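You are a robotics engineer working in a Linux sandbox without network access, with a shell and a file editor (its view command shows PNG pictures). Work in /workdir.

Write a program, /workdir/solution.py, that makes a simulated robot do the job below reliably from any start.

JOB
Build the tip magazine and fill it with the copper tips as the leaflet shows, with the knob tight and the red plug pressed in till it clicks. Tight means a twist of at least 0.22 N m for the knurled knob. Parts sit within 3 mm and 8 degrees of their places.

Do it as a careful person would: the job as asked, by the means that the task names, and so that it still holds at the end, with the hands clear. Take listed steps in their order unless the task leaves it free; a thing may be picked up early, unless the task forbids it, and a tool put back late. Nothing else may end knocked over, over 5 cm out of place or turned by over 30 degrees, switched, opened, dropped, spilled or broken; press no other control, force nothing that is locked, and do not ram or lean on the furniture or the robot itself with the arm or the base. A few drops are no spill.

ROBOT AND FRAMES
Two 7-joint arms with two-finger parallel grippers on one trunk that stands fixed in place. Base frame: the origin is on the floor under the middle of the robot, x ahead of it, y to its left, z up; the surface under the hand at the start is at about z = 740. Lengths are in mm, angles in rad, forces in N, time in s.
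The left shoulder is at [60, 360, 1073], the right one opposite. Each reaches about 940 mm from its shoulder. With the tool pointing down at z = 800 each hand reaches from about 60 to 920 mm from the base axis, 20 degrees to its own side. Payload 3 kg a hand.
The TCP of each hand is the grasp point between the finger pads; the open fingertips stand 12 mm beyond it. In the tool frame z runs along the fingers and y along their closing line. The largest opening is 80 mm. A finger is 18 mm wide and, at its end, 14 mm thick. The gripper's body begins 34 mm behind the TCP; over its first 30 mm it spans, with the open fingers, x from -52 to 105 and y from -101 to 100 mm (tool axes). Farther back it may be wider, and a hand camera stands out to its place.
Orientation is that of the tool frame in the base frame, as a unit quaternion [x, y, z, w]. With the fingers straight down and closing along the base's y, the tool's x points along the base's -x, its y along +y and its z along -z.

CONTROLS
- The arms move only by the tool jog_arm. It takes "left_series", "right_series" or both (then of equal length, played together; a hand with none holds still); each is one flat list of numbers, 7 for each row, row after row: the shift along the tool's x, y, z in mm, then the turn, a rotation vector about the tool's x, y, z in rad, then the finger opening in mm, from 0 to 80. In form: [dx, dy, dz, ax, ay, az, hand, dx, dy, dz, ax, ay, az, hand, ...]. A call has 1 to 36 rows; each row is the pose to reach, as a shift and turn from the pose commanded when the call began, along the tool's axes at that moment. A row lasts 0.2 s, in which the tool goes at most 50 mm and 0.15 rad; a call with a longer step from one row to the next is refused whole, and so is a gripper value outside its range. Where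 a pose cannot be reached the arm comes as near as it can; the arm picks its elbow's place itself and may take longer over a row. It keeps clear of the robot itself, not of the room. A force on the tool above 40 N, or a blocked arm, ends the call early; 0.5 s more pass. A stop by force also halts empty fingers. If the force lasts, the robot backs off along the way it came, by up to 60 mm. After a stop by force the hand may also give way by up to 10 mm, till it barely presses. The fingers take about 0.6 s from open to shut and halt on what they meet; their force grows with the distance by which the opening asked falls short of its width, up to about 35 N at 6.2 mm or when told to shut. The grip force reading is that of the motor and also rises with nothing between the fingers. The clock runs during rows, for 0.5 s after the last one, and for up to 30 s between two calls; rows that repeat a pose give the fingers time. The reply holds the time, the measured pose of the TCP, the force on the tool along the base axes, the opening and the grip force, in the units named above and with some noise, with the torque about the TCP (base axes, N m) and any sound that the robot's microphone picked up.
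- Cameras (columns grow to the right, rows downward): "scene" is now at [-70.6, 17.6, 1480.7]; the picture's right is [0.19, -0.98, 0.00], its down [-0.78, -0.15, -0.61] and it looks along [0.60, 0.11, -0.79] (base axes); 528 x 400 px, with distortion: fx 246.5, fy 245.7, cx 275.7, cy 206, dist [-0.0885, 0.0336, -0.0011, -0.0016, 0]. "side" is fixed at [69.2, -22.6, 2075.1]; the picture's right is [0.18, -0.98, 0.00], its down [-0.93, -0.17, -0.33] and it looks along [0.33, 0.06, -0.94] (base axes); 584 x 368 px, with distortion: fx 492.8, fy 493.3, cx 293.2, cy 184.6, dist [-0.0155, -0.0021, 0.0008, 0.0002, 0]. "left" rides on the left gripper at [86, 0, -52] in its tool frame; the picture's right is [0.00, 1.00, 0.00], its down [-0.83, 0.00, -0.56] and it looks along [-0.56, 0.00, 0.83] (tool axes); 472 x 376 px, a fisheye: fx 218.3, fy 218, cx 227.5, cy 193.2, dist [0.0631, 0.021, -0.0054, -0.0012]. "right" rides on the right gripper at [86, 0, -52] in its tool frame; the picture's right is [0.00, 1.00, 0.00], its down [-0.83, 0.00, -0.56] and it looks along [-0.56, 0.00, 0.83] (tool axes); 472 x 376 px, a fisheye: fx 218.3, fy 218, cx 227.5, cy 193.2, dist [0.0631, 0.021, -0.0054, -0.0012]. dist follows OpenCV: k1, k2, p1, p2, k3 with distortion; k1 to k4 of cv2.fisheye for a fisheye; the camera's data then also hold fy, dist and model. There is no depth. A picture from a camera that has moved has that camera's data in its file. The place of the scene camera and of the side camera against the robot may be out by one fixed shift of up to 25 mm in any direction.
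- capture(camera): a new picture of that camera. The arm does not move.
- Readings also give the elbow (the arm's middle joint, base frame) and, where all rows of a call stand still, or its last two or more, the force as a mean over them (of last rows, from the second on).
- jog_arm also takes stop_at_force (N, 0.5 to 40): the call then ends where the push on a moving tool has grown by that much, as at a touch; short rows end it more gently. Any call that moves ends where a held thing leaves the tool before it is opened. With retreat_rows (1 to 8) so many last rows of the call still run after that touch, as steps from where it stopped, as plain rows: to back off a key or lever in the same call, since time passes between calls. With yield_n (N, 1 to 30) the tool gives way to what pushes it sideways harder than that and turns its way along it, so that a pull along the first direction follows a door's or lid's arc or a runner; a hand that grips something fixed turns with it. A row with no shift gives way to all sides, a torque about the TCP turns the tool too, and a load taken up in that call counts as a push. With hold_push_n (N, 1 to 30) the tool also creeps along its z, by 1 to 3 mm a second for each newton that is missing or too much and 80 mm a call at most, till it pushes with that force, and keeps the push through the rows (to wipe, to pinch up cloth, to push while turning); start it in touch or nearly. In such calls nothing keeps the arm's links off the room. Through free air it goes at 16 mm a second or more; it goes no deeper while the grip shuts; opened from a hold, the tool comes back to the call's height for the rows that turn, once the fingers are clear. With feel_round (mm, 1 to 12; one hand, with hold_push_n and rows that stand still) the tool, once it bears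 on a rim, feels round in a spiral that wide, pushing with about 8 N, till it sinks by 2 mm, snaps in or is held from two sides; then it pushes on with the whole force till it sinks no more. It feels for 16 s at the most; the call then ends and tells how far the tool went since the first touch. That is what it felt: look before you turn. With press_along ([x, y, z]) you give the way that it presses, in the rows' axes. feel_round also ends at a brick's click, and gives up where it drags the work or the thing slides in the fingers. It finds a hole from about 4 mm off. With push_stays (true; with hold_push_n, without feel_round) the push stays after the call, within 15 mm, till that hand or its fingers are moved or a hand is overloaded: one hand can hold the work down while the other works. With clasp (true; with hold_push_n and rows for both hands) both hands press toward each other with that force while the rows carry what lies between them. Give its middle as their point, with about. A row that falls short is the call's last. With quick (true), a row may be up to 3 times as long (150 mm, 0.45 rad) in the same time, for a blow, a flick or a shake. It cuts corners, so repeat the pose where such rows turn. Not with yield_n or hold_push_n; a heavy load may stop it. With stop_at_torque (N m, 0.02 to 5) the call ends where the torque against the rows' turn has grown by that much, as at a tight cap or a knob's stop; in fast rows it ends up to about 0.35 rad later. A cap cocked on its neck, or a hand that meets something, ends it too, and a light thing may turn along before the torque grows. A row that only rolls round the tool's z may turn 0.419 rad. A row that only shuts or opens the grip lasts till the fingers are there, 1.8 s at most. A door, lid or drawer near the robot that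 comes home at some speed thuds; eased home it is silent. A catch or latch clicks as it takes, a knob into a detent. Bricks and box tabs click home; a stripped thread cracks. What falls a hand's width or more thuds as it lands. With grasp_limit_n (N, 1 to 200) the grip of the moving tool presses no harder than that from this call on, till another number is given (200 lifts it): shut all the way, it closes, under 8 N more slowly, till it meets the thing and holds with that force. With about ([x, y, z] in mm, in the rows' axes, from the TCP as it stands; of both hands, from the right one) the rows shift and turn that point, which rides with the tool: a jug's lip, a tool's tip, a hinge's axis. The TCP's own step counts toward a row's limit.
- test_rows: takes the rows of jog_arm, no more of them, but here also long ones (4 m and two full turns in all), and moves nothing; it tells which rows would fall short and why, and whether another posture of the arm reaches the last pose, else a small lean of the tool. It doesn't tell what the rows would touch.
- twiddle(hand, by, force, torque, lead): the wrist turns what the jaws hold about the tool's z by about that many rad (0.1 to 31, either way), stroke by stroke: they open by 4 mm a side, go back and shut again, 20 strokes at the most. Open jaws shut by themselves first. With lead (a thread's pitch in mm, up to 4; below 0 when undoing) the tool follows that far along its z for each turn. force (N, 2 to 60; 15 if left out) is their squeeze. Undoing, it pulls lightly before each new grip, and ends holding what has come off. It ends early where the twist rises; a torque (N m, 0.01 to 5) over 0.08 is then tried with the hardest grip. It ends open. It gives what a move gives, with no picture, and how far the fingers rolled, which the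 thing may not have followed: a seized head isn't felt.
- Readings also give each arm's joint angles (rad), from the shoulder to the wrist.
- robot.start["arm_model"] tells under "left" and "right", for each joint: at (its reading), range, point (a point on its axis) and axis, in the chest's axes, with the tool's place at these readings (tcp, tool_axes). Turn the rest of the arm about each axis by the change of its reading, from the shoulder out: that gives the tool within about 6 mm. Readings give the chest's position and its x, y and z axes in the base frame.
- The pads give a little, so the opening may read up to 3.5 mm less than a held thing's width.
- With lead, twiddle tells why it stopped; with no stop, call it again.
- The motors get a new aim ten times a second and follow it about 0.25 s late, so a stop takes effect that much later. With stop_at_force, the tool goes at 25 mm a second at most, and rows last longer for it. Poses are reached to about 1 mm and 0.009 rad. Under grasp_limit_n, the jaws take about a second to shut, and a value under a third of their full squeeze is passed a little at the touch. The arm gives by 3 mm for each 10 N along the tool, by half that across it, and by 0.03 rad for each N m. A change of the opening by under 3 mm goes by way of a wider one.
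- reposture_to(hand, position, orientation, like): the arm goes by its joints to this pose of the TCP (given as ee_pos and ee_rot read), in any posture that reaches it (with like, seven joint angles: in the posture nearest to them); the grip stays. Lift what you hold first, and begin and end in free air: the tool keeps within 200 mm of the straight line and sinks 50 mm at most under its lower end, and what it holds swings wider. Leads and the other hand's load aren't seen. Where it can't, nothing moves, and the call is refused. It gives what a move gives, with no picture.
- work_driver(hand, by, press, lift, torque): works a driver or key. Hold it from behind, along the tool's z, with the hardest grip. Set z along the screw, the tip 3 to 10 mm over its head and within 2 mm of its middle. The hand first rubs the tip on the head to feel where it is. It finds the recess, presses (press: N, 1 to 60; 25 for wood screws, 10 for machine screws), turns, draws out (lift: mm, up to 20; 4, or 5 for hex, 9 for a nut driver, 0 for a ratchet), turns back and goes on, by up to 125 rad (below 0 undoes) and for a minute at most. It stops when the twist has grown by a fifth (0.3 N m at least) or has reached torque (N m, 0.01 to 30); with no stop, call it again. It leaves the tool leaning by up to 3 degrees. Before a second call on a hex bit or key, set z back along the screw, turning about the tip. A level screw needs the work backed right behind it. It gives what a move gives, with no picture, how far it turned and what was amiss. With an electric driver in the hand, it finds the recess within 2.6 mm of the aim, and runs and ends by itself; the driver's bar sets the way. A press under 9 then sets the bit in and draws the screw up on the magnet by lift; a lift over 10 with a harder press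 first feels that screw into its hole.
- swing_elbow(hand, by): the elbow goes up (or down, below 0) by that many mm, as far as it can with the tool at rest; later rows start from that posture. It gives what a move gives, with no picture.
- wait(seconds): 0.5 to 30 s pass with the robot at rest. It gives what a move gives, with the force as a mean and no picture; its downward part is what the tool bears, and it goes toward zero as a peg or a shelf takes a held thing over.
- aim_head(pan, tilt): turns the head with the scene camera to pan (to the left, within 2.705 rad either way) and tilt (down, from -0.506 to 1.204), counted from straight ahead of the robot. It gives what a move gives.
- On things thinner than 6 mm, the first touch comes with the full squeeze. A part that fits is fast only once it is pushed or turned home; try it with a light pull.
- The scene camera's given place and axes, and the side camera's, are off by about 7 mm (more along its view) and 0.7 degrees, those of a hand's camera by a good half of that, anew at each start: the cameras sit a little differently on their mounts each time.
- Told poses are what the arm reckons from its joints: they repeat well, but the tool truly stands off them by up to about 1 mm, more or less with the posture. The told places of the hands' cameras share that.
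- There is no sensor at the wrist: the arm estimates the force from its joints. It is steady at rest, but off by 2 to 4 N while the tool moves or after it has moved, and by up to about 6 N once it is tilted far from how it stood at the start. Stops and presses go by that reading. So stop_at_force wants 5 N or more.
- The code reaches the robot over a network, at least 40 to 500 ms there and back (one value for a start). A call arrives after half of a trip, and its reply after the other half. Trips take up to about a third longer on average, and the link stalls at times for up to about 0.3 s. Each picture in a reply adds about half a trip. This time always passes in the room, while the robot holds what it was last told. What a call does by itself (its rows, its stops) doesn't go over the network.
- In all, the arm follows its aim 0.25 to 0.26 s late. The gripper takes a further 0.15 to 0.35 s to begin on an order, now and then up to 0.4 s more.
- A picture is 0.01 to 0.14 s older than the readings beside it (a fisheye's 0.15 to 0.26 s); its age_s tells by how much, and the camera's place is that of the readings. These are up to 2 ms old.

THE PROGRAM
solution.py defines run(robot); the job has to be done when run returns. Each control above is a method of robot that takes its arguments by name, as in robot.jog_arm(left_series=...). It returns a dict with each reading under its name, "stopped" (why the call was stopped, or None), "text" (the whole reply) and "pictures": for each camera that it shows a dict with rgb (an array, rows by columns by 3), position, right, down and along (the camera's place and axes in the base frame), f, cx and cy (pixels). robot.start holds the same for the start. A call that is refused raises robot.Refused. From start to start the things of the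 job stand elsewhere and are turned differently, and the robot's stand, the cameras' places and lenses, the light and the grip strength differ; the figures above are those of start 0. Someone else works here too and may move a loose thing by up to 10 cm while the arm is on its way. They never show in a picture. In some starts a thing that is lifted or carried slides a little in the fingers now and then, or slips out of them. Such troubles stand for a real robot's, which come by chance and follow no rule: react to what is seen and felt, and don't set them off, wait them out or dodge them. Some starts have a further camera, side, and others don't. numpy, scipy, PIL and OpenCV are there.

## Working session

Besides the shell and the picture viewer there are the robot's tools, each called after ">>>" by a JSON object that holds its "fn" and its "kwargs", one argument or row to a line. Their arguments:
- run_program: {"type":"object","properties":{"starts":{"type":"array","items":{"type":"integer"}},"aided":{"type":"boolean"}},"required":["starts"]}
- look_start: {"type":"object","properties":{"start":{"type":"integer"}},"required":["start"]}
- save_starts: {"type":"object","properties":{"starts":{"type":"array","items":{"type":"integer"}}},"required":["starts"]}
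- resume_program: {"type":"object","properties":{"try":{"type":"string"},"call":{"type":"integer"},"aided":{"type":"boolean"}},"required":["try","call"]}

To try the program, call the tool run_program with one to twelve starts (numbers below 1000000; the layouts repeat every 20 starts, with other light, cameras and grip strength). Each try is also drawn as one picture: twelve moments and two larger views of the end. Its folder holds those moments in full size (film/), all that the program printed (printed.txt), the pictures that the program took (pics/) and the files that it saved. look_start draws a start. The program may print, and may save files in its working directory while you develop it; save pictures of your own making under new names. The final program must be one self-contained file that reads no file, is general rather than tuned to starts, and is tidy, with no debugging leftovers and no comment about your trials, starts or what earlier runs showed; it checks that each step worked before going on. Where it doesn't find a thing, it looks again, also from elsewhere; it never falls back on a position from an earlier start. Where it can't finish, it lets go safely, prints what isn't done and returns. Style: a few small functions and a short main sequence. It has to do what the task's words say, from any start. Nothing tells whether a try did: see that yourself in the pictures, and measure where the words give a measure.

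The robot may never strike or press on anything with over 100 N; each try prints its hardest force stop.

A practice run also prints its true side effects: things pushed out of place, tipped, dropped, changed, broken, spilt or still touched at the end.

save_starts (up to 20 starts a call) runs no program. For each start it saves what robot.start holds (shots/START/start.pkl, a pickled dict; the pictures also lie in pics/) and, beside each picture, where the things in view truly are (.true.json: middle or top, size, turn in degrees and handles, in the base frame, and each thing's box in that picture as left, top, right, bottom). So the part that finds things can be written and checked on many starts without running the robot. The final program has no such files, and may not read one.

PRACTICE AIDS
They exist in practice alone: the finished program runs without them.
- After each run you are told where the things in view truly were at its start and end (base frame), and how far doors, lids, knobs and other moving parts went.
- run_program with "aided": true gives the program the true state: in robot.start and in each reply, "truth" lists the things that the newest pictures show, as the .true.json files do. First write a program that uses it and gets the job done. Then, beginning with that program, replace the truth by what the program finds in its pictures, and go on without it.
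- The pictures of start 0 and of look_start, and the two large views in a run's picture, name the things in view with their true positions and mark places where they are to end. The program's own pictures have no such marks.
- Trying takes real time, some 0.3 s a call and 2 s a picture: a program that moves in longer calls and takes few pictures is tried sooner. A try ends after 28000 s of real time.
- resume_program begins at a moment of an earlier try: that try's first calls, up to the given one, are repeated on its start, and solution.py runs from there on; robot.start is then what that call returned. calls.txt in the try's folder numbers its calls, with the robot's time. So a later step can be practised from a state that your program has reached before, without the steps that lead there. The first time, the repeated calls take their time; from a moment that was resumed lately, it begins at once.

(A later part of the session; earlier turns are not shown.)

```bash
cd /workdir && cat src/a_geom.py src/b_vision.py
```

```text
"""Builds the tip magazine: bush, drum, four large and four small tips, cover, knob, plug.

Poses are 4 x 4 matrices in the base frame, in mm. A part's frame lies in the middle of its
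underside with z along its axis; the plate's frame lies at the foot of the spindle with x toward
the guide post. Everything is measured by fitting outlines to the hand cameras' pictures.
"""
import re
from contextlib import suppress
from dataclasses import dataclass
from functools import cached_property
from itertools import product

import cv2
import numpy as np
from numpy.linalg import inv, norm
from scipy import fft, ndimage
from scipy.spatial import KDTree
from scipy.spatial.transform import Rotation

TABLE = 740.0
DEG = np.pi / 180


class Trouble(Exception):
    """A step did not work."""


# ---------------------------------------------------------------- poses

def shift(x=0.0, y=0.0, z=0.0):
    pose = np.eye(4)
    pose[:3, 3] = x, y, z
    return pose


def turn(x=0.0, y=0.0, z=0.0):
    pose = np.eye(4)
    pose[:3, :3] = cv2.Rodrigues(np.array([x, y, z], float))[0]
    return pose


def apply(pose, points):
    return np.asarray(points) @ pose[:3, :3].T + pose[:3, 3]


def nudged(pose, by, frame=None):
    """The pose shifted by by[:3] and turned by by[3:6]: in a frame, or about itself in base axes."""
    frame = shift(*pose[:3, 3]) if frame is None else frame
    return frame @ shift(*by[:3]) @ turn(*by[3:6]) @ inv(frame) @ pose


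def rotvec(pose):
    return Rotation.from_matrix(pose[:3, :3]).as_rotvec()


def wrap(angle, period=2 * np.pi):
    return (angle + period / 2) % period - period / 2


def bearing(vector):
    return np.arctan2(vector[1], vector[0])


def tilt(pose):
    return np.arccos(np.clip(pose[2, 2], -1, 1))


def apart(a, b):
    """The level distance between two poses."""
    return norm(a[:2, 3] - b[:2, 3])


def tool_pose(point, yaw=0.0, lean=0.0):
    """Fingers down at point, the camera looking along yaw; lean tips the hand away from it."""
    return shift(*point) @ turn(z=yaw) @ turn(y=np.pi + lean)


# ---------------------------------------------------------------- shapes

def circle(x, y, z, radius, count):
    """Points on a level circle and the tangents there."""
    a = (np.arange(count) + 0.5) * 2 * np.pi / count
    c, s, zero = np.cos(a), np.sin(a), np.zeros(count)
    return np.c_[x + radius * c, y + radius * s, zero + z], np.c_[-s, c, zero]


def segment(start, end, count):
    """Points on a straight edge and the tangents there."""
    way = np.subtract(end, start, dtype=float)
    points = start + np.linspace(0.08, 0.92, count)[:, None] * way
    return points, np.tile(way / norm(way), (count, 1))


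def dome(radius, rounding, eye):
    """Points on the outline that a tube's rounded lower end shows to an eye, and the tangents there."""
    centres, tangents = circle(0, 0, rounding, radius - rounding, 20)
    normals = np.cross(tangents, eye - centres)
    normals *= -np.sign(normals[:, 2:] + 1e-9) / norm(normals, axis=1, keepdims=True)
    tangents = np.cross(normals, eye - centres) / norm(eye)
    outer = (normals * centres)[:, :2].sum(1) > 0
    return (centres + rounding * normals)[outer], tangents[outer]


@dataclass(eq=False)
class Shape:
    """Upright tubes (x, y, outer radius, bore radius, bottom, top) and straight edges."""
    name: str
    colour: str
    tubes: list
    lines: tuple = ()
    grip_z: float = 0.0        # height of the TCP when the first tube is gripped from above
    entry: float = 0.0         # how far above its seat it begins to go on or in
    rests: tuple = ((0, 0),)   # the (yaw, tilt), in degrees, in which it may lie on the table
    domed: bool = False        # whether the first tube is rounded off below, down to z = 0

    @property
    def width(self):
        return 2 * self.tubes[0][2]

    @property
    def radius(self):
        return max(tube[2] for tube in self.tubes)

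    @property
    def height(self):
        return max(tube[5] for tube in self.tubes)

    @property
    def flat(self):
        return self.radius > 1.5 * self.height

    def outline(self, eye):
        """Points and tangents of the edges that an eye at this place can see."""
        curves = [segment(a, b, 24) for a, b in self.lines]
        for x, y, outer, bore, bottom, top in self.tubes:
            count = 20 if outer < 30 else 70
            for z in (top, bottom) if top - bottom > 3 else (top if eye[2] > top else bottom,):
                curves.append(dome(outer, z, eye) if self.domed and z == bottom else circle(x, y, z, outer, count))
            if bore and eye[2] > top:
                curves.append(circle(x, y, top, bore, count))
            if top - bottom > 8:
                toward = eye[:2] - (x, y)
                for side in (-1, 1):
                    a = bearing(toward) + side * np.arccos(outer / max(outer, norm(toward)))
                    at = x + outer * np.cos(a), y + outer * np.sin(a)
                    curves.append(segment((*at, bottom), (*at, top), 7))
        points, tangents = (np.vstack(c) for c in zip(*curves))
        seen = ~self.hides(points, eye)
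        return points[seen], tangents[seen]

    def hides(self, points, eye, margin=-0.25):
        """Which points lie behind the tubes for this eye."""
        x, y, outer, _, bottom, top = np.array(self.tubes, float).T[:, :, None]
        way = eye - points + 1e-9
        ends = (np.stack([bottom - margin, top + margin]) - points[:, 2]) / way[:, 2]
        enter, leave = np.clip(np.sort(ends, axis=0), 0, 1)
        dx, dy = points[:, 0] - x, points[:, 1] - y
        t = np.clip(-(dx * way[:, 0] + dy * way[:, 1]) / (way[:, :2] ** 2).sum(1), enter, leave)
        inside = np.hypot(dx + t * way[:, 0], dy + t * way[:, 1]) < outer + margin
        return (inside & (leave > enter) & (top > bottom)).any(0)

    @cached_property
    def pieces(self):
        """Points all over each tube, and over the face between the first two straight edges."""
        pieces = []
        for x, y, outer, _, bottom, top in self.tubes:
            rings = [(z, outer) for z in np.linspace(top, bottom, 2 + int((top - bottom) / 10))]
            rings += [(0.3 * bottom, outer - 0.3 * bottom), (0, outer - bottom)] * self.domed
            pieces.append(np.vstack([circle(x, y, z, r, int(8 + 2 * r))[0] for z, r in rings]))
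        if self.lines:
            pieces.append(np.vstack(np.linspace(*(np.linspace(a, b, 36) for a, b in self.lines[:2]), 36)))
        return pieces

    @cached_property
    def cloud(self):
        return np.vstack(self.pieces)


def pocket(index):
    """The seat of a tip in the drum; even ones are large."""
    return turn(z=index * np.pi / 4) @ shift(43, 0, 6)


def rectangle(x0, x1, half_width, z0, z1):
    a, b, c, d = ((x, y, z) for x, z in ((x0, z0), (x1, z1)) for y in (-half_width, half_width))
    return (a, b), (c, d), (a, c), (b, d)


def turned(step, tilted=0, within=360):
    return tuple((yaw, tilted) for yaw in range(0, within, step))


PLATE_TOP = 14.0
EITHER_END = ((0, 0), (0, 180))
PLATE = Shape('base plate', None,
              [(0, 0, 4.9, 0, 0, 51), (0, 0, 4, 0, 51, 64.5), (76, 0, 6.7, 0, 0, 36.5),
               (76, 0, 3.8, 0, 36.5, 46), (-16.5, -16.5, 3.9, 0, 0, 7.5)]
              + [(x, y, 6.3, 0, 1.5, 1.5) for x, y in product((-61, 81), (-76, 76))],
              rectangle(-72.7, 92.7, 87.7, 0.4, 0.4))
RACK = Shape('rack', None,
             [(x, y, 9.5 + x / 21, 0, 18, 18) for x, y in product((-21, 21), (-63, -21, 21, 63))],
             rectangle(-41, 41, 84, 18, 18))
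LEAFLET = Shape('leaflet', 'white', [], rectangle(0, 190, 210, 0, 265))
BUSH = Shape('bronze bush', 'bronze', [(0, 0, 8.85, 5.3, 0.5, 36)],
             grip_z=35, entry=64, rests=((0, 0),) + turned(30, 90, 180))
DRUM = Shape('drum', 'blue',
             [(0, 0, 15, 9.5, 6, 32), (0, 0, 57.8, 0, 0, 6)]
             + [(*pocket(i)[:2, 3], 12.8, 10.3, 6, 19.8) for i in (0, 2, 4, 6)]
             + [(*pocket(i)[:2, 3], 10.8, 8.3, 6, 19.8) for i in (1, 3, 5, 7)]
             + [(x, y, 4.3, 0, 6, 6) for x, y in product((-16.6, 16.6), repeat=2)],
             grip_z=33.5, entry=64, rests=turned(10, within=90))
LARGE = Shape('large tip', 'copper', [(0, 0, 9.8, 7.2, 7.9, 27.3)],
              grip_z=28, entry=14, rests=EITHER_END + turned(30, 90), domed=True)
SMALL = Shape('small tip', 'copper', [(0, 0, 7.8, 5.6, 7, 25.3)],
              grip_z=28, entry=14, rests=EITHER_END + turned(30, 90), domed=True)
COVER = Shape('cover', 'amber',
              [(0, 0, 13.8, 6, 4, 16), (0, 0, 60, 0, 1, 4), (-43, 0, 11.8, 0, 4, 4),
               (76, 0, 4.4, 0, 4, 4)],
              (((44, -38.8, 4), (80.5, -10, 4)), ((44, 38.8, 4), (80.5, 10, 4))),
              grip_z=18, entry=28, rests=turned(12))
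KNOB = Shape('knob', None, [(0, 0, 17, 4.3, 6, 19), (0, 0, 10.5, 0, 0.5, 6)],
             grip_z=17, entry=13, rests=EITHER_END + turned(30, 90))
PLUG = Shape('red plug', 'red',
             [(0, 0, 7.9, 0, 8.5, 20.6), (0, 0, 15, 0, 5, 6.8), (0, 0, 12.2, 0, 0.5, 5)],
             grip_z=22, entry=5, rests=EITHER_END + turned(30, 117))


@dataclass(eq=False)
class Thing:
    shape: Shape
    pose: np.ndarray
    quality: float = 0.0

    @property
    def cloud(self):
        return apply(self.pose, self.shape.cloud)

    @property
    def middle(self):
        return apply(self.pose, (0, 0, self.shape.height / 2))

    @property
    def foot(self):
        """The point under its middle, at the height of its lowest point."""
        return np.r_[self.middle[:2], min(self.cloud[:, 2].min(), self.pose[2, 3])]

    @property
    def on_table(self):
        return self.foot[2] < TABLE + 4 and not (self.shape.flat and tilt(self.pose) > 4 * DEG)

    @property
    def upright(self):
        return tilt(self.pose) < (60 if self.shape.flat else 30) * DEG

    @property
    def lying(self):
        return not self.upright and tilt(self.pose) < 150 * DEG

    @property
    def least_quality(self):
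        """The quality from which on it counts as seen."""
        return 0.3 if self.shape.colour else 0.52


def hand_boxes(opening):
    """The hand as boxes (low corner, high corner) in the tool frame, fingers and body first."""
    boxes = []
    for side in (-1, 1):
        for half, inner, outer, back, front in ((9, 0, 14, -9, 12), (10, 0, 20, -20, -9),
                                                (10.5, 8, 26, -34, -20)):
            ys = sorted(side * (opening / 2 + y) for y in (inner, outer))
            boxes.append([(-half, ys[0], back), (half, ys[1], front)])
    return np.array(boxes + [[(-22, -102, -100), (22, 102, -34)], [(-53, -20, -90), (0, 20, -45)],
                             [(0, -17, -100), (98, 17, -44)], [(0, -17, -100), (110, 17, -52)],
                             [(-60, -85, -220), (60, 85, -112)]])


# ---------------------------------------------------------------- pictures

# How far a fit may shift (x, y, z) and turn (about x, y, z) what it fits.
SLIDING = np.array([20, 20, 0.02, 1e-5, 1e-5, 0.3])
LEVEL = np.array([5, 5, 0.7, 1e-5, 1e-5, 0.1])
ANYHOW = np.array([10, 10, 6, 0.2, 0.2, 0.3])
IN_FINGERS = np.array([1, 0.7, 2, 0.02, 0.1, 0.04])
MOUNT_PLAY = np.array([5, 5, 5, 0.01, 0.01, 0.01])
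# Least and greatest hue, saturation and brightness, with the table taken as a grey of brightness 1.
COLOURS = {'red': ((-18, 0.35, 0.15), (10, 1, 9)), 'copper': ((10, 0.3, 0.12), (29, 1, 9)),
           'amber': ((28, 0.25, 0.3), (40, 0.68, 9)), 'bronze': ((34, 0.52, 0.12), (58, 1, 9)),
           'blue': ((200, 0.35, 0.12), (240, 1, 9)), 'white': ((-60, 0, 1.45), (300, 0.25, 9))}


def sample(image, pixels, interpolation=cv2.INTER_LINEAR):
    return cv2.remap(image, pixels.astype(np.float32), None, interpolation)


class View:
    """A picture of a hand's fisheye camera, with where it was taken from."""

    def __init__(self, picture, tool, opening, mount):
        self.lens, self.tool, self.opening, self.mount = picture, tool, opening, mount
        self.image = cv2.GaussianBlur(np.asarray(picture['rgb'], np.float32), (0, 0), 0.7)
        self.told = np.eye(4)
        self.told[:3] = np.transpose([picture[k] for k in ('right', 'down', 'along', 'position')])

    @property
    def pose(self):
        return self.told @ shift(*self.mount[:3]) @ turn(*self.mount[3:])

    @property
    def eye(self):
        return self.pose[:3, 3]

    @cached_property
    def hsv(self):
        middle = self.image[20:250:3, 60:410:3].reshape(-1, 3) + 1
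        grey = np.median(middle / middle.mean(1, keepdims=True), 0) * np.median(middle.mean(1))
        hsv = cv2.cvtColor(self.image / grey, cv2.COLOR_RGB2HSV)
        hsv[..., 0] = (hsv[..., 0] + 60) % 360 - 60
        return hsv

    @cached_property
    def masks(self):
        return {colour: cv2.inRange(self.hsv, *np.array(limits, float)) // 255
                for colour, limits in COLOURS.items()}

    def pixels(self, points):
        x, y, z = np.moveaxis(apply(inv(self.pose), points), -1, 0)
        off_axis = np.hypot(x, y) + 1e-9
        angle = np.minimum(np.arctan2(off_axis, z), 1.5)
        scale = angle * np.polyval([*self.lens['dist'][3::-1], 1], angle ** 2) / off_axis
        return np.stack([self.lens['f'] * x * scale + self.lens['cx'] - 0.5,
                         self.lens['fy'] * y * scale + self.lens['cy'] - 0.5], -1)

    def frames(self, pixels):
        """Which pixels lie well inside the picture and its image circle."""
        rows, columns = self.image.shape[:2]
        u, v = pixels[..., 0], pixels[..., 1]
        lit = np.hypot(u - self.lens['cx'], v - self.lens['cy']) < 1.12 * self.lens['f']
        return lit & (u > 3) & (u < columns - 4) & (v > 3) & (v < rows - 4)

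    def sees(self, points, others=()):
        """Which points are in the picture and hidden neither by the hand nor by the others."""
        eye, local = apply(inv(self.tool), self.eye), apply(inv(self.tool), points)
        ends = (hand_boxes(self.opening)[:7, :, None] - local) / (eye - local + 1e-9)
        behind_hand = np.maximum(ends.min(1).max(2), 0.03) < np.minimum(ends.max(1).min(2), 1)
        seen = self.frames(self.pixels(points)) & ~behind_hand.any(0)
        for other in others:
            back = inv(other.pose)
            seen &= ~other.shape.hides(apply(back, points), apply(back, self.eye), 0.8)
        return seen

    @cached_property
    def open_sight(self):
        """1 where the picture shows the room, 0 on the hand and outside the image circle."""
        sight = self.frames(np.indices(self.image.shape[1::-1]).T).astype(np.uint8, order='C')
        for low, high in hand_boxes(self.opening)[:7]:
            cuts = np.linspace(low[1] - 1, high[1] + 1, 2 + int((high[1] - low[1]) / 20))
            for ys in zip(cuts, cuts[1:]):
                box = list(product((low[0] - 1, high[0] + 1), ys, (low[2] - 1, high[2] + 1)))
                cv2.fillConvexPoly(sight, self.hull(apply(self.tool, box)), 0, shift=3)
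        return sight

    def hull(self, points):
        return cv2.convexHull(np.round(self.pixels(points) * 8).astype(np.int32))

    def silhouette(self, thing):
        body = np.zeros_like(self.open_sight)
        for piece in thing.shape.pieces:
            cv2.fillConvexPoly(body, self.hull(apply(thing.pose, piece)), 1, shift=3)
        return body

    def patch(self, colour, others=()):
        """The pixels of a colour, less those that the others of that colour account for."""
        patch = self.masks[colour] & self.open_sight
        for other in others:
            if other.shape.colour == colour and self.frames(self.pixels(other.middle)):
                patch &= 1 - cv2.dilate(self.silhouette(other), None)
        return patch

    def overlap(self, thing, patch):
        """How well the thing's silhouette agrees with the patch near it, from 0 to 1."""
        body = self.silhouette(thing)
        patch = patch & cv2.dilate(body, np.ones((13, 13)))
        return np.count_nonzero(body & patch) / (np.count_nonzero(body & self.open_sight | patch) + 1)

    def belies(self, thing):
        """Whether the end of a tip that faces the camera looks like its other end: a bore is deep red."""
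        eye = apply(inv(thing.pose), self.eye)
        facing = eye[2] / norm(eye)
        if not thing.shape.domed or norm(eye) > 300 or abs(facing) < 0.45 or facing > 0.85:
            return False
        end = apply(thing.pose, circle(0, 0, thing.shape.height * (facing > 0), 3.6, 16)[0])
        hue, saturation, _ = sample(self.hsv, self.pixels(end)[None])[0].T
        return (np.mean((hue < 17) & (saturation > 0.7)) > 0.2) != (facing > 0)

    def edges(self, thing, span, others=()):
        """For each visible outline point: itself, the nearest edge's pixel, normal and weight."""
        points, tangents = thing.shape.outline(apply(inv(thing.pose), self.eye))
        seen = self.sees(apply(thing.pose, points), others)
        points, tangents = points[seen], tangents[seen]
        if not len(points):
            return points, np.zeros((0, 2)), np.zeros((0, 2)), np.zeros(0)
        at = self.pixels(apply(thing.pose, points))
        along = self.pixels(apply(thing.pose, points + 0.1 * tangents)) - at
        normals = along[:, ::-1] * (-1, 1) / (norm(along, axis=1, keepdims=True) + 1e-12)
        steps = np.arange(-span - 0.75, span + 0.76, 0.25)
        colours = sample(self.image, at[:, None] + steps[:, None] * normals[:, None], cv2.INTER_CUBIC)
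        slope = norm(colours[:, 4:] - colours[:, :-4], axis=2)
        before, here, after = slope[:, :-2], slope[:, 1:-1], slope[:, 2:]
        offsets = steps[3:-3] + 0.125 * (before - after) / np.minimum(before - 2 * here + after, -1e-3)
        contrast = np.maximum(here - 2, 0) / (colours[:, 3:-3].mean(2) + 25)
        contrast *= (here > before) & (here >= after)
        best = np.arange(len(at)), (contrast * np.exp(-(steps[3:-3] / span) ** 2)).argmax(1)
        offset = np.clip(offsets[best], -span, span)
        return points, at + offset[:, None] * normals, normals, np.minimum(contrast[best] / 0.1, 1)


def misfits(thing, views, matches):
    """How many pixels each outline point lies off its edge."""
    return np.concatenate([((view.pixels(apply(thing.pose, points)) - at) * normals).sum(1)
                           for view, (points, at, normals, _) in zip(views, matches)])


def settle(thing, views, adjust, slack, spans, others=()):
    """Finds the values for adjust() that lay the outline on the edges; returns each point's support."""
    values = np.zeros(len(slack))

    def errors(trial):
        adjust(trial)
        return misfits(thing, views, matches)

    for span in spans:
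        matches = [view.edges(thing, span, others) for view in views]
        strength = np.concatenate([match[3] for match in matches])
        error = errors(values)
        slopes = np.transpose([(errors(values + step) - error) / 1e-3
                               for step in np.diag(slack) * 1e-3])
        step = np.zeros(len(slack))
        for _ in range(4):
            weighted = slopes.T * strength / (1 + (3 * (error + slopes @ step) / span) ** 2)
            step = -np.linalg.solve(weighted @ slopes + np.eye(len(slack)),
                                    weighted @ error + values / slack)
        values += step * slack
        error = errors(values)
    return strength * np.exp(-error ** 2)


def share(support):
    """How much of an outline was found, from 0 to 1."""
    return support.sum() / max(len(support), 20)


def fit(thing, views, slack, spans=(5, 3, 2, 2), others=(), frame=None):
    """Moves the thing, within about slack, to where the views show it."""
    start = thing.pose

    def adjust(values):
        thing.pose = nudged(start, values, frame)

    return settle(thing, views, adjust, slack, spans, others)


def fit_mount(plate, views):
    """Fits the plate and, with it, how the camera of these views sits on its hand."""
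    start, mount = plate.pose, views[0].mount
    before = mount.copy()

    def adjust(values):
        plate.pose = nudged(start, values)
        mount[:] = before + values[6:]

    return settle(plate, views, adjust, np.r_[SLIDING, MOUNT_PLAY], (12, 9, 6, 4, 3, 2, 2))
```

```bash
cd /workdir && cat src/c_find.py src/d_hand.py
```

```text
# ---------------------------------------------------------------- finding things

WORKSPACE = (220, 1100, -560, 640)
CELL = 2.0


def grid(area, height):
    """Points above the table, over an area given as (x from, x to, y from, y to)."""
    x, y = np.mgrid[area[0]:area[1]:CELL, area[2]:area[3]:CELL]
    return np.stack([x, y, np.full_like(x, TABLE + height)], -1)


def around(point, reach):
    return point[0] - reach, point[0] + reach, point[1] - reach, point[1] + reach


def blur(chart, sigma):
    return ndimage.gaussian_filter(chart, sigma / CELL)


def peaks(chart, least, spacing):
    """The cells where a chart has a local top over least, highest first."""
    tops = chart >= ndimage.maximum_filter(chart, int(spacing / CELL) * 2 + 1)
    cells = []
    for cell in sorted(np.argwhere(tops & (chart > least)), key=lambda c: -chart[tuple(c)]):
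        if all(norm(cell - other) > spacing / CELL for other in cells):
            cells.append(tuple(cell))
    return cells


def chart_of(views, points, read):
    """The mean of read(view, pixels) on a grid, the nearer views counting more."""
    total, weights = 0, 1e-3
    for view in views:
        pixels = view.pixels(points)
        weight = sample(view.open_sight, pixels) * (250 / norm(points - view.eye, axis=2)) ** 3
        total, weights = total + weight * read(view, pixels), weights + weight
    return total / weights


def colour_chart(views, points, colour, others=()):
    return chart_of(views, points, lambda view, pixels: sample(view.patch(colour, others), pixels))


def edge_directions(view, pixels):
    """Edges as complex numbers: twice the normal's angle, with a length that nears 1 when clear."""
    light = np.log(sample(view.image[..., 0], pixels) + 20)
    slope = ndimage.sobel(light, 0) + 1j * ndimage.sobel(light, 1)
    return slope ** 2 / (abs(slope) ** 2 + 0.1)


def match_template(chart, points, template, values, yaws, spin):
    """Where a template of valued points agrees best with a chart, as poses, best first."""
    spectrum, found = fft.fft2(chart.astype(np.complex64)), []
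    for yaw in yaws:
        kernel = np.zeros(chart.shape, np.complex64)
        cells = np.round(apply(turn(z=yaw), template)[:, :2] / CELL).astype(int)
        np.add.at(kernel, tuple((cells % chart.shape).T), values * np.exp(1j * spin * yaw))
        votes = fft.ifft2(spectrum * fft.fft2(kernel).conj()).real
        for cell in peaks(votes, 0.5 * votes.max(), 20)[:12]:
            found.append((votes[cell], shift(*points[cell][:2], TABLE) @ turn(z=yaw)))
    return [pose for _, pose in sorted(found, key=lambda pair: -pair[0])]


def match_face(shape, views, area, face, lift=0.0, yaws=(0,)):
    """Likely poses of an upright shape, by the edges of its face at that height."""
    points = grid(area, face + lift)
    template, tangents = shape.outline(np.array([0, 0, 1e4]))
    level = (abs(template[:, 2] - face) < 1) & (tangents[:, 2] == 0)
    values = -(tangents[level, 0] + 1j * tangents[level, 1]) ** 2
    chart = blur(chart_of(views, points, edge_directions), 1.2)
    return [shift(z=lift) @ pose for pose in match_template(chart, points, template[level], values, yaws, 2)]


def nearest_views(views, point, count=3, others=()):
    corners = point + np.array([(0, 0, 0), (12, 0, 0), (-12, 0, 0), (0, 12, 0), (0, -12, 0)])
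    showing = [view for view in views if view.sees(corners, others).sum() > 3]
    return sorted(showing, key=lambda view: norm(view.eye - point))[:count]


def find_fixture(shape, views, face, lift=0.0):
    """The base plate or the rack, or None."""
    found = [(0.5, None)]
    for pose in match_face(shape, views, WORKSPACE, face, lift, np.arange(-90, 90, 2) * DEG)[:6]:
        near = nearest_views(views, pose[:3, 3])
        middle = np.mean(shape.lines, (0, 1))
        for flip in (np.eye(4), shift(2 * middle[0]) @ turn(z=np.pi)) if near else ():
            thing = Thing(shape, pose @ flip)
            found.append((share(fit(thing, near, SLIDING + (0, 0, 6, 0, 0, 0))), thing))
    return max(found, key=lambda pair: pair[0])[1]


def find_leaflet(views):
    """The leaflet, by the long white edge on which it stands."""
    points = grid(WORKSPACE, 4)
    template = np.array(list(product(range(-15, 16, 3), range(-240, 241, 3), [0])))
    values = np.where((template[:, 0] > 0) & (abs(template[:, 1]) < 210), 1.0, -0.6)
    chart = colour_chart(views, points, 'white')
    return Thing(LEAFLET, match_template(chart, points, template, values, np.arange(-50, 50, 2) * DEG, 0)[0])


def poised(shape, middle, yaw, tilted):
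    return Thing(shape, shift(*middle) @ turn(z=yaw) @ turn(y=tilted) @ shift(z=-shape.height / 2))


def resting(shape, point, yaw, tilted):
    """A part that rests on a level surface with its middle over a point of it."""
    return poised(shape, point - poised(shape, (0, 0, 0), yaw, tilted).foot, yaw, tilted)


def alike(shape):
    return (LARGE, SMALL) if shape.domed else (shape,)


def guesses_at(shape, point):
    """Every way in which a part that looks like this shape may rest on a point."""
    return [resting(like, point, yaw * DEG, tilted * DEG) for like in alike(shape) for yaw, tilted in like.rests]


def identify(guesses, views, others=(), slack=SLIDING):
    """Fits the guesses to the views and returns the one that they bear out best."""
    colour = guesses[0].shape.colour
    patches = [(view, view.patch(colour, others)) for view in views if colour]

    def weigh(thing, spans):
        support = fit(thing, views, slack, spans, others)
        overlap = np.mean([view.overlap(thing, patch) / (1 + view.belies(thing)) for view, patch in patches] or 1)
        thing.quality = share(support) * overlap
        return (support * overlap - 0.7 * thing.least_quality).sum()

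    best = max(sorted(guesses, key=lambda thing: -weigh(thing, (7, 5, 3)))[:4],
               key=lambda thing: weigh(thing, (3, 2, 2)))
    if best.shape is BUSH and tilt(best.pose) > 120 * DEG:
        best.pose = best.pose @ shift(z=BUSH.height) @ turn(y=np.pi)
    return best


def mould(thing, views, others):
    """The pose near the thing's at which its silhouette agrees best with the patches of its colour."""
    pose, patches = thing.pose, [(view, view.patch(thing.shape.colour, others)) for view in views]
    for size, way in product((12, 12, 12, 8, 8, 5, 5, 3, 2), np.diag([1, 1, 1, 0.02, 0.02, 0.1])):
        pose = max((nudged(pose, sign * size * way) for sign in (0, 1, -1)),
                   key=lambda trial: sum(view.overlap(Thing(thing.shape, trial), patch) for view, patch in patches))
    return pose


def leaning_guesses(shape, middle, views, others):
    """Ways in which a part with its middle near a point may lie on, or lean against, other things."""
    if shape.flat:
        pose = mould(poised(shape, middle, 0, 0), views, others)
        return [Thing(shape, pose @ turn(z=yaw * DEG)) for yaw, _ in shape.rests]
    return [poised(like, middle, yaw * DEG, tilted * DEG) for like in alike(shape)
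            for yaw, tilted in EITHER_END + turned(45, 45) + turned(45, 90) + turned(45, 135)]


def find_parts(shape, views, area, others, floor=0.0):
    """What looks like this shape and rests about floor above the table, the clearest first."""
    if shape.colour:
        points = grid(area, floor + 0.4 * shape.height)
        disc = cv2.getStructuringElement(cv2.MORPH_ELLIPSE, (round(shape.radius / CELL) * 2 + 1,) * 2)
        chart = cv2.filter2D(colour_chart(views, points, shape.colour, others), -1, disc / disc.sum())
        places = [points[cell] for cell in peaks(blur(chart, 3), 0.25, 1.3 * shape.radius)[:20]]
    else:
        places = [pose[:3, 3] + (0, 0, 8) for pose in match_face(shape, views, area, shape.height, floor)]
    found = []
    for place in places:
        close = [other for other in others if norm(other.middle - place) < 130]
        if near := nearest_views(views, place + (0, 0, 8), others=close):
            guesses = leaning_guesses(shape, place, near, close) if floor else guesses_at(shape, (*place[:2], TABLE))
            found.append(identify(guesses, near, close, ANYHOW if floor else SLIDING))
    return sorted(found, key=lambda thing: -thing.quality)


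# ---------------------------------------------------------------- hands

REACH = 785.0   # from the shoulder, with the fingers down
ARM_PLAY = np.array([0.7, 0.7, 0.7, 0.006, 0.006, 0.006])


class Hand:
    """One arm with its gripper and camera."""

    def __init__(self, robot, side):
        self.robot, self.side, self.reply = robot, side, robot.start
        self.sign = 1 if side == 'left' else -1
        self.shoulder = np.add(robot.start['chest position'], robot.start['arm_model'][side]['point'][0])
        self.aim, self.opening = self.pose, 80.0
        self.mount = np.zeros(6)
        self.held = None   # the part in the fingers, with its pose in the tool frame
        self.heard = ''
        self.barred = []   # poses at which it did not arrive

    def read(self, name):
        return np.array(self.reply[f'{self.side}_{name}'], float)

    @property
    def pose(self):
        return shift(*self.read('ee_pos')) @ turn(*Rotation.from_quat(self.read('ee_rot')).as_rotvec())

    @property
    def load(self):
        """The held part as a thing in the room."""
        return Thing(self.held.shape, self.pose @ self.held.pose)

    @property
    def swivel(self):
        """How far the upper arm is turned about itself, which grows from move to move."""
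        return abs(self.read('joint angles')[2])

    def outward(self, pose):
        return bearing(pose[:3, 3] - self.shoulder)

    def coordinates(self, pose):
        """Place, yaw, lean and roll, with the yaw counted within the wrist's range."""
        yaw, lean, roll = Rotation.from_matrix((pose @ turn(y=-np.pi))[:3, :3]).as_euler('ZYX')
        middle = self.outward(pose) - self.sign * np.pi / 4
        return np.r_[pose[:3, 3], middle + wrap(yaw - middle), lean, roll]

    def twist(self, pose):
        """How far the wrist is turned at this pose: 1 at the most, which is less for a leaning hand."""
        yaw, lean, roll = (self.coordinates(pose)[3:] - (self.outward(pose), 0, 0)) / DEG
        sideways = abs(lean * np.sin(yaw * DEG))
        return max(abs(yaw + self.sign * 45) / (145 - sideways), sideways / (20 if lean > 35 else 40), abs(roll) / 15)

    def strain(self, pose):
        """How near the arm is to its limits at this pose: under 1 it reaches it with the elbow up."""
        x, y, z = apply(inv(pose), self.shoulder)
        to_shoulder = np.hypot(x, y) - 88, z + 207
        stretch = norm(to_shoulder)
        bend = np.arccos(min(1, (stretch ** 2 + 393 ** 2 - 327 ** 2) / (2 * 393 * stretch))) - bearing(to_shoulder)
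        return max(abs(stretch - 475) / 235, bend / (105 * DEG), self.twist(pose))

    def is_barred(self, pose):
        return any(apart(pose, bar) < 20 and norm(rotvec(inv(bar) @ pose)) < 25 * DEG for bar in self.barred)

    def do(self, control, aim=None, **arguments):
        """Calls a control that should end at aim; returns whether it ran to its end."""
        try:
            self.reply = getattr(self.robot, control)(**arguments)
        except self.robot.Refused as refusal:
            raise Trouble(f'a move was refused ({refusal})') from refusal
        whole = not self.reply['stopped'] and 'out of reach' not in self.reply['text']
        self.aim = self.pose
        self.heard += str(self.reply.get('heard', ''))
        if self.held and self.read('grip_width') < 5:
            self.held = None
            raise Trouble('a part slipped out of the fingers')
        if whole and aim is not None:
            lag = np.r_[(aim - self.pose)[:3, 3], rotvec(aim @ inv(self.pose))]
            self.aim = nudged(self.pose, 0.85 * np.clip(lag, -ARM_PLAY, ARM_PLAY))
        return whole

    def path(self, start, goals, step):
        """The rows' poses from the start through the goals."""
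        path = [self.coordinates(start)]
        for goal in goals:
            way = self.coordinates(goal) - path[-1]
            count = int(max(norm(way[:3]) / step, np.abs(way[3:]).sum() / 0.14)) + 1
            path += [path[-1] + way * (k + 1) / count for k in range(count)]
        return [shift(*c[:3]) @ turn(z=c[3]) @ turn(y=c[4]) @ turn(x=c[5]) @ turn(y=np.pi) for c in path[1:]]

    def move(self, *goals, opening=None, step=45.0, rest=0, **options):
        """Goes through the goals by step mm a row, then rests; returns whether nothing stopped it."""
        self.opening = self.opening if opening is None else float(opening)
        path = self.path(self.aim, goals, step)
        path += (path[-1:] or [self.aim]) * rest
        for first in range(0, len(path), 36):
            piece = path[first:first + 36]
            rows = [[*row[:3, 3], *rotvec(row), self.opening] for row in inv(self.aim) @ piece]
            if not self.do('jog_arm', piece[-1], **{f'{self.side}_series': np.ravel(rows).tolist()}, **options):
                return False
        return True

    def untwist(self, like):
        """Takes a posture like the given one, with the tool where it is."""
        self.do('reposture_to', hand=self.side, like=like,
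                position=self.read('ee_pos').tolist(), orientation=self.read('ee_rot').tolist())

    def look(self):
        picture = self.robot.capture(camera=self.side)['pictures'][self.side]
        return View(picture, self.pose, float(self.read('grip_width')), self.mount)
```

```bash
cd /workdir && cat src/e_bench.py src/f_plan.py
```

```text
# ---------------------------------------------------------------- the bench

ORDER = [BUSH, DRUM] + [LARGE] * 4 + [SMALL] * 4 + [COVER, KNOB, PLUG]
FLOORS = (0, 8, 18, 34, 54, 72)   # heights above the table at which a fallen part may come to rest


class Bench:
    """The two hands and all that is known to be on the bench."""

    def __init__(self, robot):
        self.hands = [Hand(robot, 'left'), Hand(robot, 'right')]
        self.fixed, self.built, self.loose = [], [], []
        self.clues = []   # points near which a missing part may be

    def hands_by_nearness(self, point):
        return sorted(self.hands, key=lambda hand: norm(point - hand.shoulder))

    def things(self, but=None):
        return [thing for thing in self.fixed + self.built + self.loose if thing is not but]

    def the(self, shape):
        return next(thing for thing in self.things() if thing.shape is shape)

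    def near(self, thing):
        return [other for other in self.things(thing) if other.shape.tubes and apart(other.pose, thing.pose) < 130]

    def cloud(self, but=None):
        return np.vstack([thing.cloud for thing in self.things(but)])

    def missing(self, shape):
        return ORDER.count(shape) - sum(thing.shape is shape for thing in self.things())

    def forget(self, *points):
        """Gives up what is known of the loose parts near these points, to look for them again."""
        self.clues = [point for k, point in enumerate(points) if not k or norm((point - points[0])[:2]) > 100]
        self.loose = [part for part in self.loose if norm((part.middle - points)[:, :2], axis=1).min() > 60]


def clearance(pose, boxes, points):
    """How far the boxes, given in the frame of the pose, stay from the points."""
    local = apply(inv(pose), points[norm(points - apply(pose, (0, 0, -70)), axis=1) < 190])[:, None]
    return np.maximum(boxes[:, 0] - local, local - boxes[:, 1]).max(2).min(initial=99)


def headroom(pose):
    """How far the lowest corner of the hand is above the table."""
    return (hand_boxes(20) * pose[2, :3]).min(1).sum(1).min() + pose[2, 3] - TABLE


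def raised(pose, height):
    """The pose, at least this high above the table."""
    return shift(z=max(0, TABLE + height - pose[2, 3])) @ pose


def park(hand):
    """Takes the hand aside and brings its elbow up."""
    home = tool_pose((400, hand.sign * 540, TABLE + 260))
    if apart(hand.aim, home) > 20 and hand.move(raised(hand.aim, 200), home) and hand.swivel > 0.3:
        hand.untwist([-0.5, -0.4, 0, 2.7, 0, 0.85, -0.5])


def detour(bench, hand, goal):
    """Poses that lead a held tip round the drum, since one that falls in between the pockets is hard to get out."""
    centre, radius = bench.the(PLATE).pose, 82
    if not (hand.held and hand.held.shape.domed) or apart(hand.aim, goal) < 20:
        return []
    start, end = (bearing((pose - centre)[:, 3]) for pose in (hand.aim, goal))
    lead_in, lead_out = (np.arccos(min(1, radius / apart(pose, centre))) for pose in (hand.aim, goal))
    sweep = wrap(end - start)
    angles = end - np.sign(sweep) * np.arange(lead_out, max(abs(sweep) - lead_in, 1e-6), 15 * DEG)[::-1]
    poses = [shift(*(centre - goal)[:2, 3]) @ shift(radius * np.cos(a), radius * np.sin(a)) @ goal for a in angles]
    return [pose for pose in poses if hand.strain(raised(pose, 120)) < 1]


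def travel(bench, hand, goal, opening=None):
    """Goes up, across just above everything and down to the goal, with the other hand out of the way."""
    for other in bench.hands:
        if other is not hand or hand.swivel > 1.3 and not hand.held and apart(hand.aim, goal) > 40:
            park(other)
    points, boxes = bench.cloud(), hand_boxes(hand.read('grip_width'))
    if hand.held:
        boxes = np.vstack([boxes, [[hand.held.cloud.min(0), hand.held.cloud.max(0)]]])
    for height in range(70, 340, 15):
        up, *via, over = (raised(pose, height) for pose in (hand.aim, *detour(bench, hand, goal), goal))
        if all(clearance(pose, boxes, points) > 18 for pose in hand.path(up, [*via, over], 20)):
            break
    if not hand.move(up, up, *via, over, over, goal, opening=opening, step=22 if hand.held else 45, rest=2):
        hand.barred.append(goal)
        raise Trouble('the hand was stopped on its way')


def is_room_for(bench, thing):
    """Whether a part can be where it seems to be: before the leaflet, borne by something, in no other thing."""
    x, y, _ = apply(inv(bench.the(LEAFLET).pose), thing.middle)
    if x > 0 and abs(y) < 210 + x / 2 or thing.foot[2] < TABLE - 4:
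        return False
    points = bench.cloud()
    distances = norm(points[:, :2] - thing.middle[:2], axis=1)
    if thing.on_table:
        return distances.min() > 5 and all(
            norm(other.middle - thing.middle) > other.shape.radius for other in bench.near(thing))
    return points[distances < 17 + thing.shape.radius, 2].max(initial=TABLE) > thing.foot[2] - 4 and all(
        norm(other.middle - thing.middle) > 13 for other in bench.near(thing)
        if not {other.shape, thing.shape} <= {PLATE, BUSH, DRUM, COVER})


def take_stock(bench, views, floors=(0,)):
    """Looks for the missing parts at these heights; returns the places of what was not made out."""
    x, y = bench.the(PLATE).pose[:2, 3]
    doubtful = []
    for shapes in ((DRUM,), (COVER,), (BUSH,), (LARGE, SMALL), (PLUG,), (KNOB,)):
        others, found = [thing for thing in bench.things() if thing.shape.tubes], []
        for floor in floors if any(map(bench.missing, shapes)) else ():
            found += find_parts(shapes[0], views, (x - 350, x + 370, y - 620, y + 620), others, floor)
        for thing in sorted(found, key=lambda thing: -thing.quality):
            if thing.quality > thing.least_quality and bench.missing(thing.shape) and is_room_for(bench, thing):
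                bench.loose.append(thing)
                note('found', thing)
            elif any(map(bench.missing, shapes)) and is_room_for(bench, thing):
                doubtful.append(thing.middle)
    note('stock', floors, [s.name for s in set(ORDER) if bench.missing(s)])
    return doubtful


def look_over(bench, round_number):
    """Pictures of the whole bench from high up; each round takes them from other places."""
    x, y, yaw, lean = ((520, 230, 0, 20), (430, 240, -80, 0), (620, 260, 40, 0), (600, 230, -150, 0))[round_number]
    views = []
    for hand in sorted(bench.hands, key=lambda hand: hand.sign * hand.aim[1, 3]):
        goal = tool_pose((x, 50 + hand.sign * y, TABLE + 270), hand.sign * yaw * DEG, lean * DEG)
        hand.move(raised(hand.aim, 270), goal, opening=80, rest=2)
        views.append(hand.look())
    return views


def look_around(bench, hand, point, turns=((20, 170), (-80, 170), (-175, 200))):
    """Pictures of a point from several sides, each given as a yaw and a height above the table."""
    way, views = point - hand.shoulder, []
    x, y, _ = hand.shoulder + way * min(1, (REACH - 10) / norm(way[:2]))
    for yaw, height in turns:
        travel(bench, hand, tool_pose((x, y, TABLE + height), bearing(way) + hand.sign * yaw * DEG), 80)
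        views.append(hand.look())
    return views


def search(bench):
    """Looks for the missing parts: closely at the clues, also on top of things, then over the whole bench."""
    views, visited = [], [(0, 0, 0)]
    for round_number in range(4):
        for point in [clue for clue in bench.clues if norm(clue - visited, axis=1).min() > 40][:3]:
            if any(map(bench.missing, ORDER)):
                visited.append(point)
                views += look_around(bench, bench.hands_by_nearness(point)[0], point)
                take_stock(bench, views, FLOORS)
        bench.clues = []
        if any(map(bench.missing, ORDER)):
            views += look_over(bench, round_number)
            bench.clues = take_stock(bench, views)[:2] + [bench.the(PLATE).middle]


def calibrate(bench, hand):
    """Finds how the camera sits on the hand from pictures of the plate, and returns them."""
    plate = bench.the(PLATE)
    views = look_around(bench, hand, plate.pose[:3, 3], ((75, 175), (-5, 135), (-85, 175), (-165, 135), (-165, 215)))
    if share(fit_mount(plate, views)) < 0.5:
        raise Trouble(f'the {hand.side} camera does not show the base plate clearly')
    return views


def survey(bench):
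    """Finds the base plate, the things that stand in the way and the loose parts."""
    views = []
    for round_number in range(4):
        views += look_over(bench, round_number)
        plate = find_fixture(PLATE, views[-1:], 0, PLATE_TOP) or find_fixture(PLATE, views[-2:-1], 0, PLATE_TOP)
        if plate:
            break
    else:
        raise Trouble('the base plate was not found')
    plate.pose[2, 3] = TABLE + PLATE_TOP
    bench.fixed = [plate, find_leaflet(views)]
    for hand in bench.hands:
        travel(bench, hand, tool_pose((700, plate.pose[1, 3] + hand.sign * 280, TABLE + 220), 0, 5 * DEG))
        views += [hand.look()] + calibrate(bench, hand)
    bench.fixed = list(filter(None, (plate, find_leaflet(views), find_fixture(RACK, views, RACK.height))))
    bench.clues = take_stock(bench, views)
    search(bench)


# ---------------------------------------------------------------- planning

GAP = 8.0                         # how much wider than a part the fingers open to take it
FLIP = -30 * DEG, 56 * DEG        # the hand's lean before and after it turns a part over


@dataclass
class Move:
    """A hand takes a part at the grasp and puts it at the goal: on a base, or on the table."""
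    hand: Hand
    part: Thing
    grasp: np.ndarray
    goal: np.ndarray
    base: Thing = None


def seats(bench, shape):
    """The thing on which a part of this shape goes, and the poses that it may take there."""
    if shape.domed:
        base, places = bench.the(DRUM), [pocket(i) for i in range(shape is SMALL, 8, 2)]
    elif shape is PLUG:
        base, places = bench.the(COVER), [shift(-43, 0, -1)]
    else:
        base, places = bench.the(PLATE), [shift(z={COVER: 36, KNOB: 52}.get(shape, 0))]
    taken = [thing.pose for thing in bench.built if thing.shape is shape]
    return base, [base.pose @ place @ turn(z=yaw * DEG) for place in places
                  if all(apart(base.pose @ place, pose) > 10 for pose in taken)
                  for yaw in range(0, 360, {DRUM: 90, COVER: 360}.get(shape, 10))]


def free_spots(bench, part, points):
    """Places on the table with room for the part, the roomiest and nearest first."""
    spots = apply(bench.the(PLATE).pose, list(product(range(-260, 101, 30), range(-450, 451, 30), [-PLATE_TOP])))
    room = KDTree(points[:, :2]).query(spots[:, :2])[0]
    order = np.argsort(0.15 * norm(spots - part.middle, axis=1) - np.minimum(room, 120))
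    return spots[order[room[order] > part.shape.radius + 35]]


def width_at(part, grasp):
    """How wide the part is between the fingers."""
    return part.shape.width if part.upright else np.ptp(apply(inv(grasp), part.cloud)[:, 1])


def grasps(part, lean):
    """The tool poses of this lean at which the part can be gripped."""
    shape, axis = part.shape, bearing(-part.pose[:, 2])
    yaws = np.arange(0, 360, 10) * DEG
    if part.upright and not lean:
        return [part.pose @ tool_pose((0, 0, shape.grip_z), yaw) for yaw in yaws]
    fingertips = apply(part.pose, (0, 0, shape.grip_z - 12)) if part.upright else part.middle - (0, 0, 7)
    fingertips[2] = max(fingertips[2], part.foot[2] + 2.5)
    point, behind = fingertips + (0, 0, 12 * np.cos(lean) + 9 * abs(np.sin(lean))), -4 * (lean > 0)
    if lean == FLIP[0]:
        yaws, behind = ([axis], shape.height / 2 - 2) if part.lying else (yaws, 5)
    elif part.lying:
        yaws = [axis + (quarter + off) * DEG for quarter in range(0, 360, 90) for off in (0, -18, 18)]
    return [tool_pose(point - apply(turn(z=yaw), (behind, 0, 0)), yaw, lean) for yaw in yaws]


def ease(hand, pose, opening, points):
    """How good a pose is for the hand, by the room around it; under 0 it is not possible."""
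    if hand.strain(pose) > 1 or hand.strain(raised(pose, 130)) > 1 or hand.is_barred(pose):
        return -1
    return (min(clearance(pose, hand_boxes(opening), points), 6) - 0.5) * (1.5 - hand.twist(pose) ** 2)


def easy_grasps(hand, part, lean, points):
    """The possible grasps of this lean, the easiest first; in a tight spot they are shallow or off centre."""
    def score(grasp):
        width = width_at(part, grasp)
        return ease(hand, grasp, width + GAP, points) / width ** 3

    for higher, aside in product((0, 3, 5.5), (0,) if lean else (0, 5, -5)):
        options = [shift(z=higher) @ grasp @ shift(aside) for grasp in grasps(part, lean)]
        if possible := [grasp for grasp in options if score(grasp) > 0]:
            return sorted(possible, key=score, reverse=True)
    return []


def put_on(spot, held, yaw, lean):
    """The tool's pose when it sets a held part, given in the tool frame, down on a spot."""
    pose = tool_pose(spot, yaw, lean)
    return shift(z=max(TABLE - Thing(held.shape, pose @ held.pose).foot[2], 2.5 - headroom(pose))) @ pose


def seat_move(bench, hand, part, points):
    """Puts an upright part into a seat."""
    base, goals = seats(bench, part.shape)
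    goals = [goal for goal in goals if part.upright and norm((goal[:3, 3] - hand.shoulder)[:2]) < REACH]
    for grasp in easy_grasps(hand, part, 0, points) if goals else ():
        scores = [ease(hand, goal @ inv(part.pose) @ grasp, part.shape.width + 5, points) for goal in goals]
        if max(scores) > 0:
            nearness = [norm(goal[:3, 3] - hand.shoulder) ** -2 for goal in goals]
            return Move(hand, part, grasp, goals[np.argmax(np.multiply(scores, nearness))], base)
    return None


def flip_move(bench, hand, part, points):
    """Turns a part by a right angle: from upside down onto its side, or from there onto its foot."""
    for grasp in () if part.upright else easy_grasps(hand, part, FLIP[0], points)[:1]:
        held = Thing(part.shape, inv(grasp) @ part.pose)
        for spot in free_spots(bench, part, points):
            pose = put_on(spot, held, bearing(spot - hand.shoulder), min(FLIP[1], FLIP[0] + tilt(part.pose)))
            if ease(hand, pose, 60, points) > 6:
                return Move(hand, part, grasp, pose @ held.pose)
    return None


def shift_move(bench, hand, part, points):
    """Takes a part to a spot from which one of the hands can go on; the hand leans to fetch it from afar."""
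    for lean in (0, -20 * DEG, 46 * DEG):
        for grasp in easy_grasps(hand, part, lean, points)[:3]:
            held = Thing(part.shape, inv(grasp) @ part.pose)
            for spot, taker in product(free_spots(bench, part, points), bench.hands):
                by = bearing(spot - hand.shoulder) - hand.outward(grasp)
                if part.lying and lean <= 0:
                    by = bearing(spot - taker.shoulder) - taker.sign * 60 * DEG - bearing(-part.pose[:, 2])
                pose = put_on(spot, held, hand.coordinates(grasp)[3] + by, lean)
                moved = Thing(part.shape, pose @ held.pose)
                if ease(hand, pose, 60, points) > 2.5 and is_handy(bench, taker, moved, points, lean > 0):
                    return Move(hand, part, grasp, moved.pose)
    return None


def is_handy(bench, hand, part, points, fetched):
    """Whether the hand can go on with a part there, also if it comes to lie a little off."""
    distance = norm((part.middle - hand.shoulder)[:2])
    if part.upright:
        return distance < REACH - 40 and seat_move(bench, hand, part, points)
    return 400 < distance < 700 and (fetched or flip_move(bench, hand, part, points))


def plan(bench, parts):
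    """The next move toward getting one of the parts into its seat; any that lies on another thing goes first."""
    def urgency(part):
        return part.on_table, not part.upright, min(norm(part.middle - hand.shoulder) for hand in bench.hands)

    for part in sorted(parts, key=urgency):
        for kind, hand in product((seat_move, flip_move, shift_move), bench.hands_by_nearness(part.middle)):
            if move := kind(bench, hand, part, bench.cloud(but=part)):
                note('plan', kind.__name__, hand.side, part, '->', move.goal[:3, 3])
                return move
    return None
```

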